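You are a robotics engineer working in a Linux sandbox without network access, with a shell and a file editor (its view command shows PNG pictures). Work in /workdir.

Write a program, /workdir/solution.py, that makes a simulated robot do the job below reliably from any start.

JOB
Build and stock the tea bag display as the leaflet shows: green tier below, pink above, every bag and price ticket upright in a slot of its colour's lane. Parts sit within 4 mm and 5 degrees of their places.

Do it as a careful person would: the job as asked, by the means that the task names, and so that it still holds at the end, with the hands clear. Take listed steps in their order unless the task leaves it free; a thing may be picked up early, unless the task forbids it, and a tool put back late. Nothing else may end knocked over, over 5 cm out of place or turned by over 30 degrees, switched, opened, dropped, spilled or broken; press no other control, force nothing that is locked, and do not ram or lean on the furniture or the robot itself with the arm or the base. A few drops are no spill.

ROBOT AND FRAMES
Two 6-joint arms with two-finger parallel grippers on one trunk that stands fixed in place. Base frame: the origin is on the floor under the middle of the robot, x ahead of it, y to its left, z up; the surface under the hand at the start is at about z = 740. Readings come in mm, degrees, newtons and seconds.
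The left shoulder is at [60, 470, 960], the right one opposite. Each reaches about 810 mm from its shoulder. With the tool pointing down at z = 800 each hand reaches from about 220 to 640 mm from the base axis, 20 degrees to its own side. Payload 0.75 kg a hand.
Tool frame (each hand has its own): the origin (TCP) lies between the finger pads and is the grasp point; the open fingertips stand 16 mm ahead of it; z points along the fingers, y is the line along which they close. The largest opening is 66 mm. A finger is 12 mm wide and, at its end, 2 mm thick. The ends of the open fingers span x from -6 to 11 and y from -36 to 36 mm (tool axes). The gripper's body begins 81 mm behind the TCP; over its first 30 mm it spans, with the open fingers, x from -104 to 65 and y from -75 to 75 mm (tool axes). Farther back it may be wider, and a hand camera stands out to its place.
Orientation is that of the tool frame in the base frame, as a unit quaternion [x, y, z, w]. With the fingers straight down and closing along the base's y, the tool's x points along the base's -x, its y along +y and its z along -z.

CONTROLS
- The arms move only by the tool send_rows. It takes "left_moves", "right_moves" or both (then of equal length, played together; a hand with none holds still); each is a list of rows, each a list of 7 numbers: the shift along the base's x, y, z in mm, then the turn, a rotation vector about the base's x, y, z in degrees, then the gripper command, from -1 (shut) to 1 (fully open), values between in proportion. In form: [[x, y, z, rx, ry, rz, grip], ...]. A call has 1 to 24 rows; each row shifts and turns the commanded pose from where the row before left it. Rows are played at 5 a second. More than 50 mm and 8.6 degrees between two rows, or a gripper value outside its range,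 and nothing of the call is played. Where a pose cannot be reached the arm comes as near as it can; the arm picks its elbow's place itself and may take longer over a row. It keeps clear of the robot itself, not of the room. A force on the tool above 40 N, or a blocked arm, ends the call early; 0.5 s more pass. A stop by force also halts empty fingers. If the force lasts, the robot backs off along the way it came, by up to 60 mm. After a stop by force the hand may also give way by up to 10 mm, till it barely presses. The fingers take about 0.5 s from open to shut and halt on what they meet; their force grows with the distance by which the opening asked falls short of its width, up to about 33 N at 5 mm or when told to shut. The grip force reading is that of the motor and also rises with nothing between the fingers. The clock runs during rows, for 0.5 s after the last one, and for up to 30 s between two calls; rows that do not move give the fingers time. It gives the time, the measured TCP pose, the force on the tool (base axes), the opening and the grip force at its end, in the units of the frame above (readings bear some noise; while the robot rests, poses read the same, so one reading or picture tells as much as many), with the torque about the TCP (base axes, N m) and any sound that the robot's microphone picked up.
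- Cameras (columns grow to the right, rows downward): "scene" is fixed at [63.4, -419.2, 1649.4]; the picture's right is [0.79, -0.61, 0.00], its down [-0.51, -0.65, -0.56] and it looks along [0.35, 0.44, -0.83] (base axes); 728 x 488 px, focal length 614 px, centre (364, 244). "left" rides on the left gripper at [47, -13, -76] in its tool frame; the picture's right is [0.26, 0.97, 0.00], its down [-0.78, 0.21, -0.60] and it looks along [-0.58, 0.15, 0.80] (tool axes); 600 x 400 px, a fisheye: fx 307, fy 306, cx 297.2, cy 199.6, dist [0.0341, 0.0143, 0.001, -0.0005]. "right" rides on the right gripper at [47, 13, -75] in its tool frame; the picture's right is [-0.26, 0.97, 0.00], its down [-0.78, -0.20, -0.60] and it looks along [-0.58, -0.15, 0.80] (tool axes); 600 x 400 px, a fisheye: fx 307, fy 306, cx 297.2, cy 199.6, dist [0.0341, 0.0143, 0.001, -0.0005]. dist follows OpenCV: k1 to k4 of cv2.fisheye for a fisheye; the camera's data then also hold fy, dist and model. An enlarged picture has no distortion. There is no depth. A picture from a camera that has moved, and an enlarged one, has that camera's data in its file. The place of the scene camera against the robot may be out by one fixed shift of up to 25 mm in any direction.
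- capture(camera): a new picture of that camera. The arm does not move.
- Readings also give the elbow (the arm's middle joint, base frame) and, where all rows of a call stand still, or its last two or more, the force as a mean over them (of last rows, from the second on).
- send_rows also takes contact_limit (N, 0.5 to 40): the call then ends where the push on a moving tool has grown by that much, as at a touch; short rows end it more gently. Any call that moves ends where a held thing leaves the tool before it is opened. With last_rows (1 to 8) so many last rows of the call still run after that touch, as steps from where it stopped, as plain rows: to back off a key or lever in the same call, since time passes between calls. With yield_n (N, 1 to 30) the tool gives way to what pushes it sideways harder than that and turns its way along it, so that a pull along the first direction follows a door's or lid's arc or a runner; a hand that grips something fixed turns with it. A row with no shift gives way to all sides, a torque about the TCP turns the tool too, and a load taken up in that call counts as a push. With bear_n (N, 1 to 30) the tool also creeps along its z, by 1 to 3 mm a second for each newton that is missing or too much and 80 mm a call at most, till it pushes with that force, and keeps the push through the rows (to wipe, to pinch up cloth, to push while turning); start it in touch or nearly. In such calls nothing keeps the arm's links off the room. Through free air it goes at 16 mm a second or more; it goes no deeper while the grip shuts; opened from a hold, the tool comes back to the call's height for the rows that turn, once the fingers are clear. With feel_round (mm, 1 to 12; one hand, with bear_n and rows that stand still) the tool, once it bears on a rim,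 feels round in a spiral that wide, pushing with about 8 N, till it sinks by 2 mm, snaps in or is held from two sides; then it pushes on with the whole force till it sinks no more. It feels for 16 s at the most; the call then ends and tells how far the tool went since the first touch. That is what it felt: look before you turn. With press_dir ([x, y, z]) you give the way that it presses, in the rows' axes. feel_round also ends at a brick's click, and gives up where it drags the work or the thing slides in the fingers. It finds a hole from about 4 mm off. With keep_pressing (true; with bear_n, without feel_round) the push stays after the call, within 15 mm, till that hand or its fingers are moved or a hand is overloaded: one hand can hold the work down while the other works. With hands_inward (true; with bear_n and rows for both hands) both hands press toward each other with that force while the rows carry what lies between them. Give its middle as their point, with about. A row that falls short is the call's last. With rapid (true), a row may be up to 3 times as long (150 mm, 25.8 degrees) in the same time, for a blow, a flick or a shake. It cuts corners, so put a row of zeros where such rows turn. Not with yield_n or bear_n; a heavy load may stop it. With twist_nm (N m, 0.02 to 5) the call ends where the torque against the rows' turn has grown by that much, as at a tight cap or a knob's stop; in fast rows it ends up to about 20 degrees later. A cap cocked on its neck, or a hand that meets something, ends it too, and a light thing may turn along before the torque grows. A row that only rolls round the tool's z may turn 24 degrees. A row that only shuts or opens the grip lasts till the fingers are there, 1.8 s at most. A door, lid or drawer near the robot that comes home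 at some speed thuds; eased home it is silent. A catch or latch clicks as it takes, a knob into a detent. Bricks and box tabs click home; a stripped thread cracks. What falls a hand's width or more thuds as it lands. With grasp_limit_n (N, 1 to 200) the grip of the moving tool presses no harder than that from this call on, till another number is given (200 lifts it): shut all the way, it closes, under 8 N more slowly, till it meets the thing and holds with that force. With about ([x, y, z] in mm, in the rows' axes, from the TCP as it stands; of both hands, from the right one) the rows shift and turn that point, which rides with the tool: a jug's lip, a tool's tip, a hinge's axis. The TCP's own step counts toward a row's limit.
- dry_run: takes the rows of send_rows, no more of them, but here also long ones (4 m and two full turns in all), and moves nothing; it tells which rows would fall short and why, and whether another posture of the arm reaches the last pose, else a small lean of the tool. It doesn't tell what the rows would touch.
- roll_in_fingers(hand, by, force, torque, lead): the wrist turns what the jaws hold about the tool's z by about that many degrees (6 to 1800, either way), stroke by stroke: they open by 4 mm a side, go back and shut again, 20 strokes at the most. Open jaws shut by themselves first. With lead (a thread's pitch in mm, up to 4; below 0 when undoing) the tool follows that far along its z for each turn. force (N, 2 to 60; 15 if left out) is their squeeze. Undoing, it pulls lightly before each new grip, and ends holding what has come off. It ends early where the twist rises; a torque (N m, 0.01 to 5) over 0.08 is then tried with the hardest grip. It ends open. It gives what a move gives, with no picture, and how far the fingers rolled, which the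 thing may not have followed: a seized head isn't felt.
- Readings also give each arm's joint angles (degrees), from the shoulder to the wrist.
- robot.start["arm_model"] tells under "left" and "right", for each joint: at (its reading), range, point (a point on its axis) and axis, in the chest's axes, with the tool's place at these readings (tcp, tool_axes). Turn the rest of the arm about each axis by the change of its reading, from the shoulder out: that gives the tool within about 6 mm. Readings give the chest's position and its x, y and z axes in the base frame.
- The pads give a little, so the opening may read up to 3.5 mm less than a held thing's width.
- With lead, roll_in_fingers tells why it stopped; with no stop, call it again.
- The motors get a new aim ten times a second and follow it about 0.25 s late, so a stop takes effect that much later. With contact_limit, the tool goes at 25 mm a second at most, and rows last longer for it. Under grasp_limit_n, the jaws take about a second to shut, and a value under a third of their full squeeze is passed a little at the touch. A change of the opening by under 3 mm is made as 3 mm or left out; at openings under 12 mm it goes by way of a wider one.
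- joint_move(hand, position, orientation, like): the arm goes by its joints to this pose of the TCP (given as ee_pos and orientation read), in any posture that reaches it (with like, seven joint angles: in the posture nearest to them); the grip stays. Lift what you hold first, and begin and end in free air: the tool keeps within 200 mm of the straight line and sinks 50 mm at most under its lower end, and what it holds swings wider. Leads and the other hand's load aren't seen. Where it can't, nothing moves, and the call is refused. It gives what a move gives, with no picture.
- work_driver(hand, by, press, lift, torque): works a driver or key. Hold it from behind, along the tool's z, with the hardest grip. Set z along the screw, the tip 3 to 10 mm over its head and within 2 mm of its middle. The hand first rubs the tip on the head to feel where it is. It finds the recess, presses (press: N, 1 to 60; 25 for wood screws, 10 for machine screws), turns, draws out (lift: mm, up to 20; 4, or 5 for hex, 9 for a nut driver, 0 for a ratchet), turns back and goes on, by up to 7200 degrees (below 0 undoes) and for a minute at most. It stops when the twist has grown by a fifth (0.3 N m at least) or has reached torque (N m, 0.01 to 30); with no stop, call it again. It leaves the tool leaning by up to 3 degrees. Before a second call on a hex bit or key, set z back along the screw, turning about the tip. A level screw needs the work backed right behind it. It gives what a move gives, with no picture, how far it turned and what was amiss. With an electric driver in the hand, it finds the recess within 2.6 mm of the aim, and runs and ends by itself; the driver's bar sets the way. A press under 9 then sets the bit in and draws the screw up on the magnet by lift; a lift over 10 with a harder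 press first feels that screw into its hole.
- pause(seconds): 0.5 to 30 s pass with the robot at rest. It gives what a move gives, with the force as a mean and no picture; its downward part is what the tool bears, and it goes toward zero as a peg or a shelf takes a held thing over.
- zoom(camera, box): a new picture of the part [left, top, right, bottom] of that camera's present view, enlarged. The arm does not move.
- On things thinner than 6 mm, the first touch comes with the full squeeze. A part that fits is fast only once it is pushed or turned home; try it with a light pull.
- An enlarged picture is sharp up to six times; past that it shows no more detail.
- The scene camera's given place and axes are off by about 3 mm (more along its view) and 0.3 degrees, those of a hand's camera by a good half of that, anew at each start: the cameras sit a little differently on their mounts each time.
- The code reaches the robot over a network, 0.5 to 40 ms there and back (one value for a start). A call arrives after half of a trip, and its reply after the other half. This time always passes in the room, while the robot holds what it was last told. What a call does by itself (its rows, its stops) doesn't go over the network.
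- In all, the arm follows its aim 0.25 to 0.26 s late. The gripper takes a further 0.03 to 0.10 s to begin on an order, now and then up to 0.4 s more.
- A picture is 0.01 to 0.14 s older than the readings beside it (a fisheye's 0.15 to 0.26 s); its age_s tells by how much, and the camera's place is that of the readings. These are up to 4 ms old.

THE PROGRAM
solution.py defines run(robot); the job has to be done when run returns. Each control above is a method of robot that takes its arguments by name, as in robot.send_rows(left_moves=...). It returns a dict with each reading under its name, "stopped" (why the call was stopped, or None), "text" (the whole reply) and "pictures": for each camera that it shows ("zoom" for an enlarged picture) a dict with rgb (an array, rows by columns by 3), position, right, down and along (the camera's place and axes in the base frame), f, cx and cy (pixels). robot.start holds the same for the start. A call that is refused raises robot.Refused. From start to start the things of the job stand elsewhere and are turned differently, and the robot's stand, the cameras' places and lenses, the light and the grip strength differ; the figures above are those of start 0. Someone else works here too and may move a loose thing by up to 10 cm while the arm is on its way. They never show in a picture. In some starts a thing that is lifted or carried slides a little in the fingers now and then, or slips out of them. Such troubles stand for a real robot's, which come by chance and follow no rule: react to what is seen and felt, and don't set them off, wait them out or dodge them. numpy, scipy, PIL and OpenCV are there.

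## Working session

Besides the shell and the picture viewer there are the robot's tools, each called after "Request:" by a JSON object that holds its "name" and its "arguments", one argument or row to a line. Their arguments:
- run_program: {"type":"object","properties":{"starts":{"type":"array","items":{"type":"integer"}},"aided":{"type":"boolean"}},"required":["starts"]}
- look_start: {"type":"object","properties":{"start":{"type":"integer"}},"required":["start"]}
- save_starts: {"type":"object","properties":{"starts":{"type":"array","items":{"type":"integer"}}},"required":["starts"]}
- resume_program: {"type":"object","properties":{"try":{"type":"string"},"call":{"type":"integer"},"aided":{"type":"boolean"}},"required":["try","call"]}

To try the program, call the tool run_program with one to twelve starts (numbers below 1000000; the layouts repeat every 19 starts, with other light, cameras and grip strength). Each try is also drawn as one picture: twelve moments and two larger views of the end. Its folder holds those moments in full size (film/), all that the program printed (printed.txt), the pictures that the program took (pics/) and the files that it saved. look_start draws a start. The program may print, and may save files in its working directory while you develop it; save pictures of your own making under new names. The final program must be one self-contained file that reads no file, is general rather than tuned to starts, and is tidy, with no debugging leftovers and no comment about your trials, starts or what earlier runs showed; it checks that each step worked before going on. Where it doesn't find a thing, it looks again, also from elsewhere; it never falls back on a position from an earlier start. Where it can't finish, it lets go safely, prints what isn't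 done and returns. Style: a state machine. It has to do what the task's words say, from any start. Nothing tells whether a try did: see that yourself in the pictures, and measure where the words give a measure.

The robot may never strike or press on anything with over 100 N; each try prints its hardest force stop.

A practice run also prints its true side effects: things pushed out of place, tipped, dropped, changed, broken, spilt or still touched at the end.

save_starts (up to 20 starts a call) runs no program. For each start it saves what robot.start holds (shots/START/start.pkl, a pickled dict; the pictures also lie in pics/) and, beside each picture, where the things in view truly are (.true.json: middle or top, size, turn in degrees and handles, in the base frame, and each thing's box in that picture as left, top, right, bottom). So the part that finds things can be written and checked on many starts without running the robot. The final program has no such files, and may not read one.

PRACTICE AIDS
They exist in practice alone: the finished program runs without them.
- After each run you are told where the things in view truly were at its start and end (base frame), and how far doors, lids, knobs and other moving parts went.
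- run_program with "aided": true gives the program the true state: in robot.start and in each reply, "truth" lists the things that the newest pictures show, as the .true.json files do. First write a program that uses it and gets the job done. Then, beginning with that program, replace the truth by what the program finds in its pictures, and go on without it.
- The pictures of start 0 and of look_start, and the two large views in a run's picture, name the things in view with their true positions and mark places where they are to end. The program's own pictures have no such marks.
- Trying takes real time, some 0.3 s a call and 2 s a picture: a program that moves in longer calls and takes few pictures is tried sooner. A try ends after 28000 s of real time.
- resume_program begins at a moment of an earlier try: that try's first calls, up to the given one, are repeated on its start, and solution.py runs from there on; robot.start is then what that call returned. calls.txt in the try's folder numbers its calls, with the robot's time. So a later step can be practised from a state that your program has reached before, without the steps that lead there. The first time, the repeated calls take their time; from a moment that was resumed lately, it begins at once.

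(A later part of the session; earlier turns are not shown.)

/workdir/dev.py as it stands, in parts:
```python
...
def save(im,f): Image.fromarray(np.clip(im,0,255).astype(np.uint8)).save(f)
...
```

View /workdir/runs/041_start199/film.png

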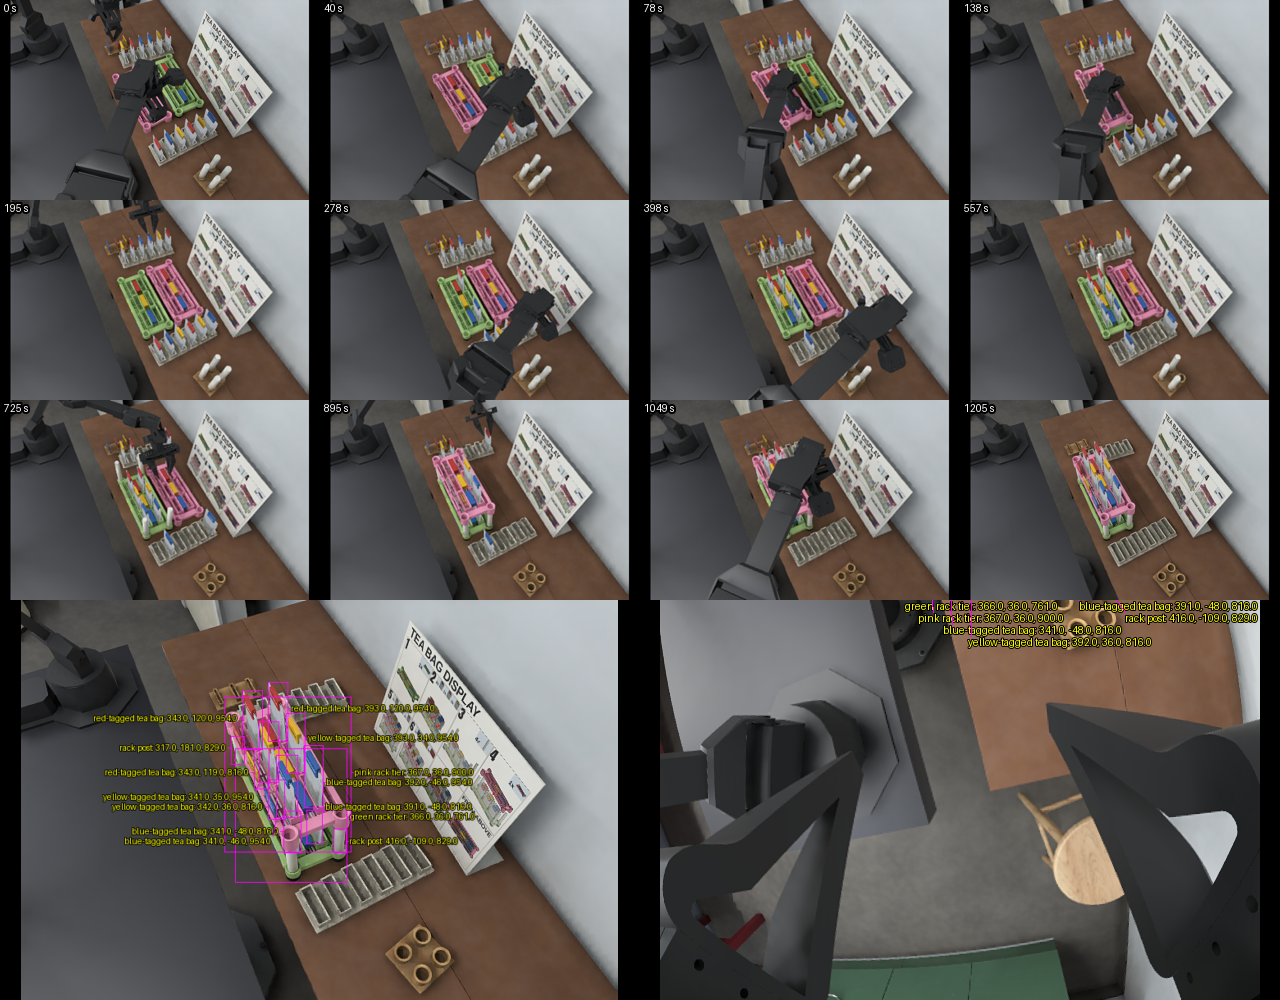

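View /workdir/runs/041_start203/film.png

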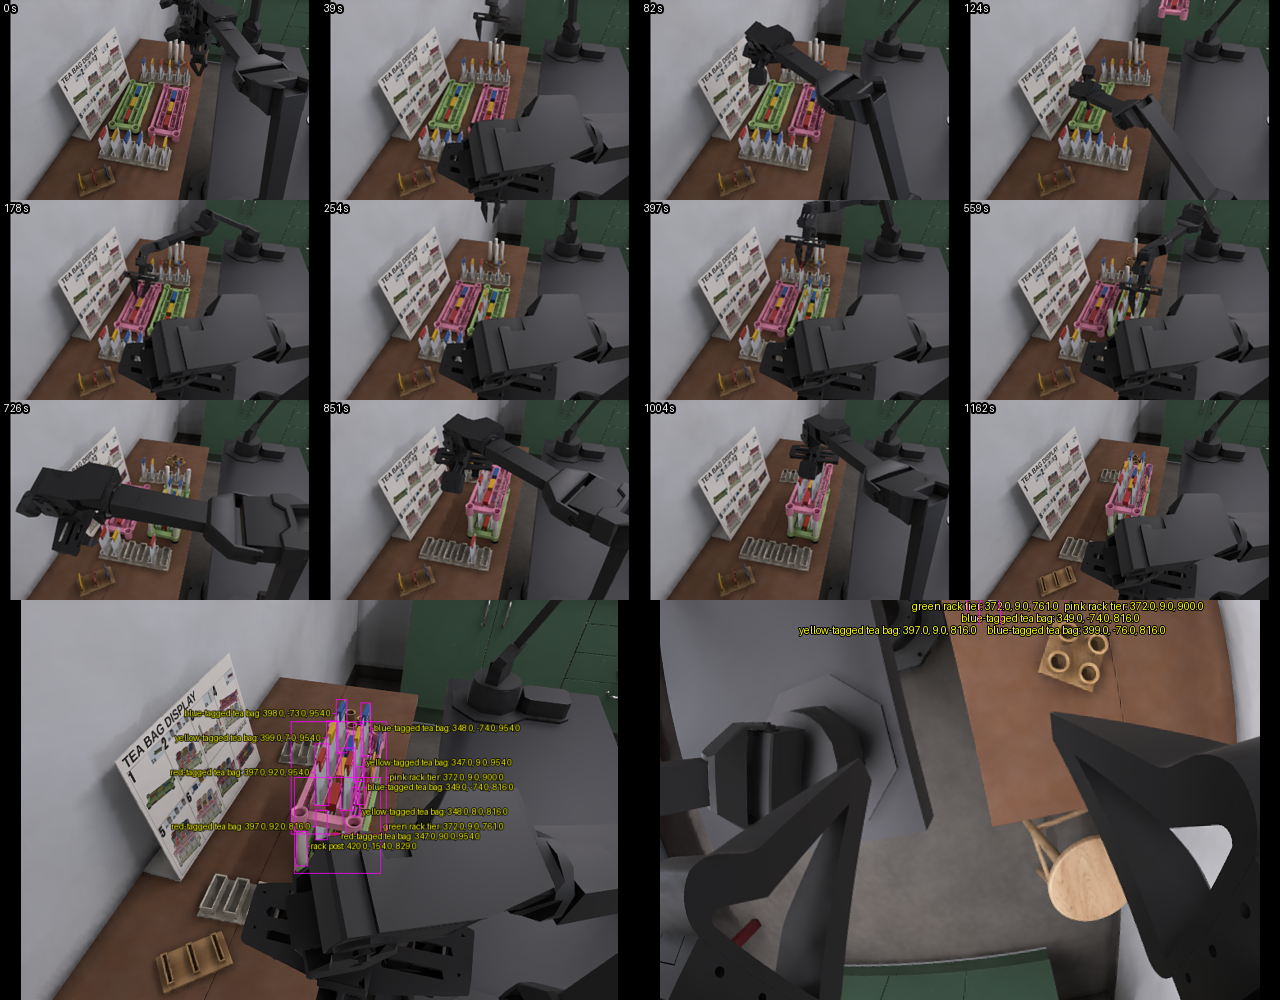

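```bash
cd /workdir && python -c "
from PIL import Image
a=[Image.open(p).convert('RGB') for p in ['runs/041_start199/pics/360_right.png','runs/041_start199/pics/370_right.png','runs/041_start203/pics/323_right.png','runs/041_start203/pics/331_right.png']]
W=Image.new('RGB',(1200,800))
for i,im in enumerate(a): W.paste(im,((i%2)*600,(i//2)*400))
W.save('/tmp/holdup_cmp.png')
"; sed -n 1025,1050p solution.py
```

```text
        path = self.line(self.tool(), goal, least_slack=0)
        if path is None:
            raise Trouble(f"the {self.name} cannot reach")
        self.follow([path], pace, free)

    def miss(self, goal, point):
        """How far a point (tool axes) is from where the goal pose would put it."""
        return apply(self.tool(), point) - apply(goal, point)

    def settle(self, goal, point=(0, 0, 0), within=1.0, tries=6):
        """Moves to a pose through free air and corrects until the point is in place."""
        short = np.zeros(3)
        for tried in range(tries):
            allowed = within * (1 + 0.12 * tried)
            if norm(self.miss(goal, point) * (1, 1, 0.3)) < allowed and norm(gap(self.tool(), goal)[3:]) < allowed:
                return
            self.move(goal)
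            before, short = short, gap(self.tool(), goal)[:3]
            if tried > 1 and min(norm(before), norm(short)) > 6 and before @ short > 0:
                raise Trouble(f"something holds up the {self.name}")

    def set_opening(self, opening):
        grip = opening / 33 - 1
        if abs(grip - self.grip) > 0.01:
            self.grip = grip
            self._send([[0] * 6 + [grip]])
```

View /tmp/holdup_cmp.png

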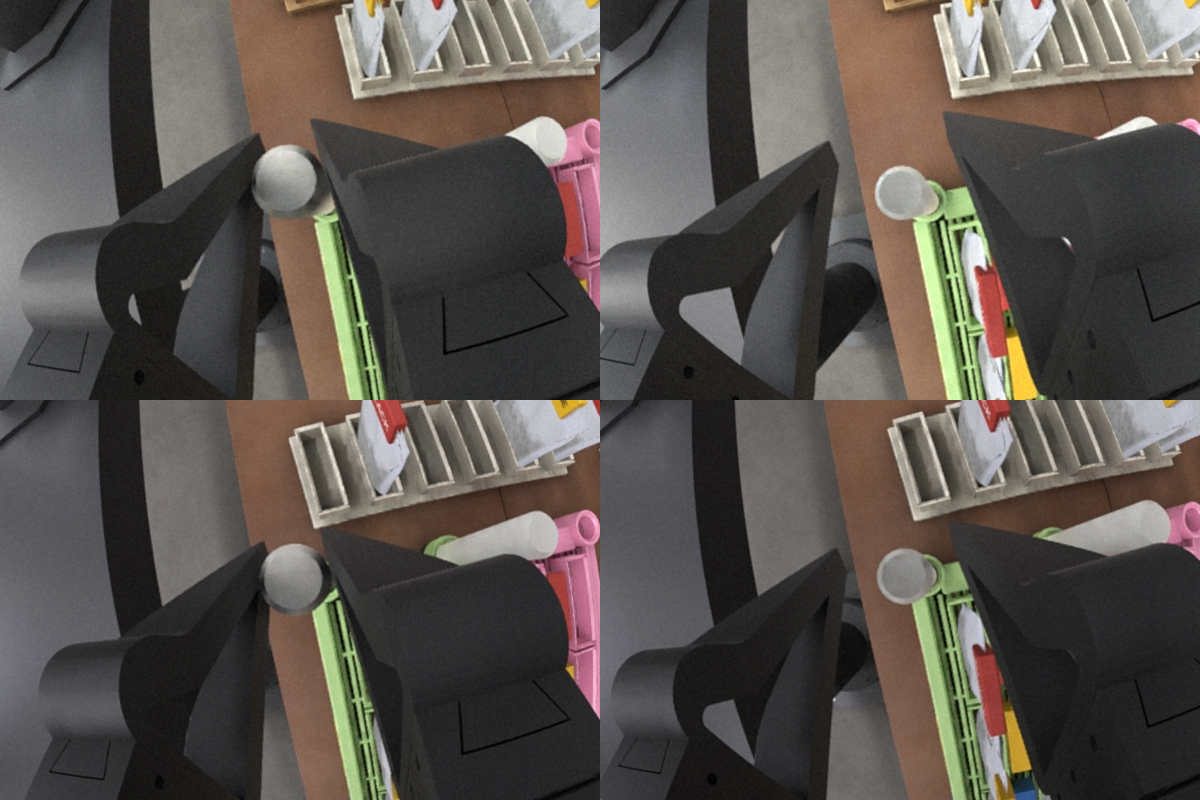

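```bash
cd /workdir && python - <<'E'
import os
from PIL import Image
sel=[]
for s,calls in ((199,(360,369)),(203,(322,330))):
    d=f'runs/041_start{s}'
    caps=[int(l.split()[0]) for l in open(d+'/calls.txt') if l.split() and l.split()[0].isdigit() and ('capture' in l or 'zoom' in l)]
    pics=sorted(p for p in os.listdir(d+'/pics') if p.endswith('.png') and not p.startswith('000'))
    print(s,len(caps),len(pics))
    m=dict(zip(caps,pics))
    for c in calls:
        print(c,m[c]); sel.append(d+'/pics/'+m[c])
W=Image.new('RGB',(1200,800))
for i,p in enumerate(sel): W.paste(Image.open(p).convert('RGB'),((i%2)*600,(i//2)*400))
W.save('/tmp/holdup_cmp2.png')
E
```

```text
199 120 120
360 409_left.png
369 418_left.png
203 119 119
322 368_left.png
330 377_left.png
```

View /tmp/holdup_cmp2.png

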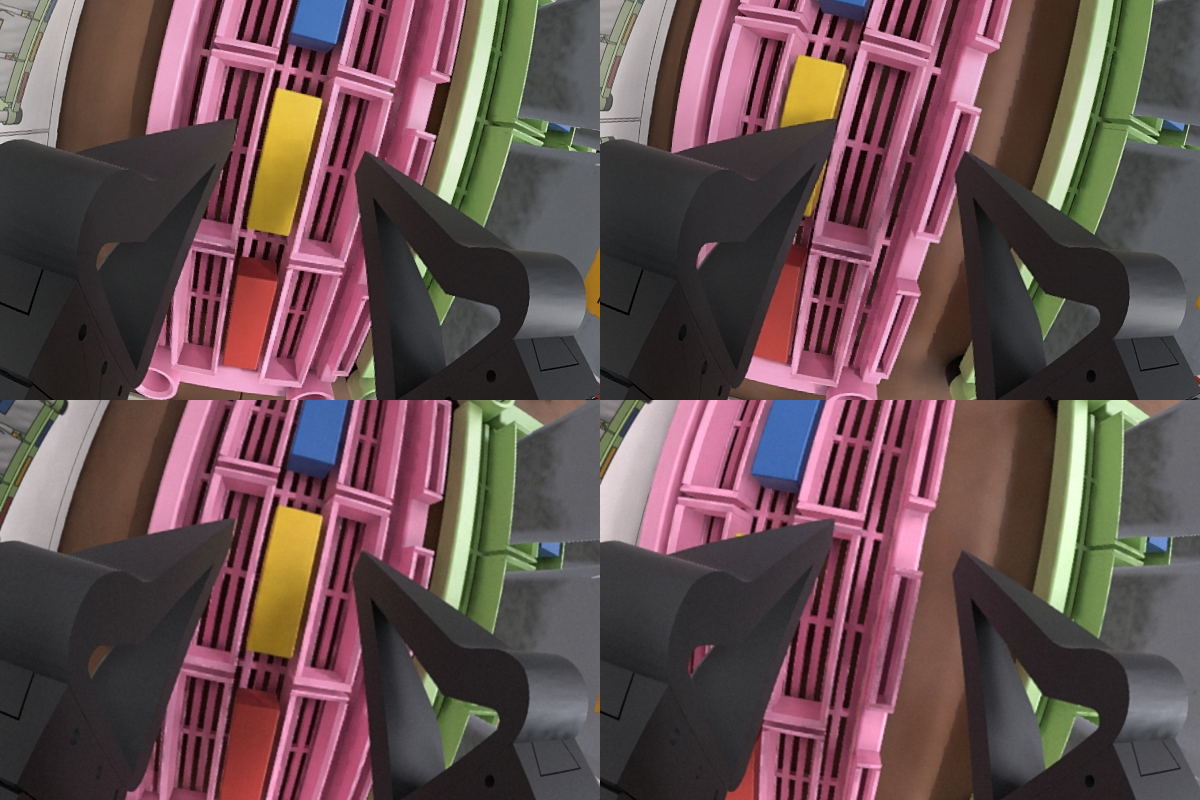

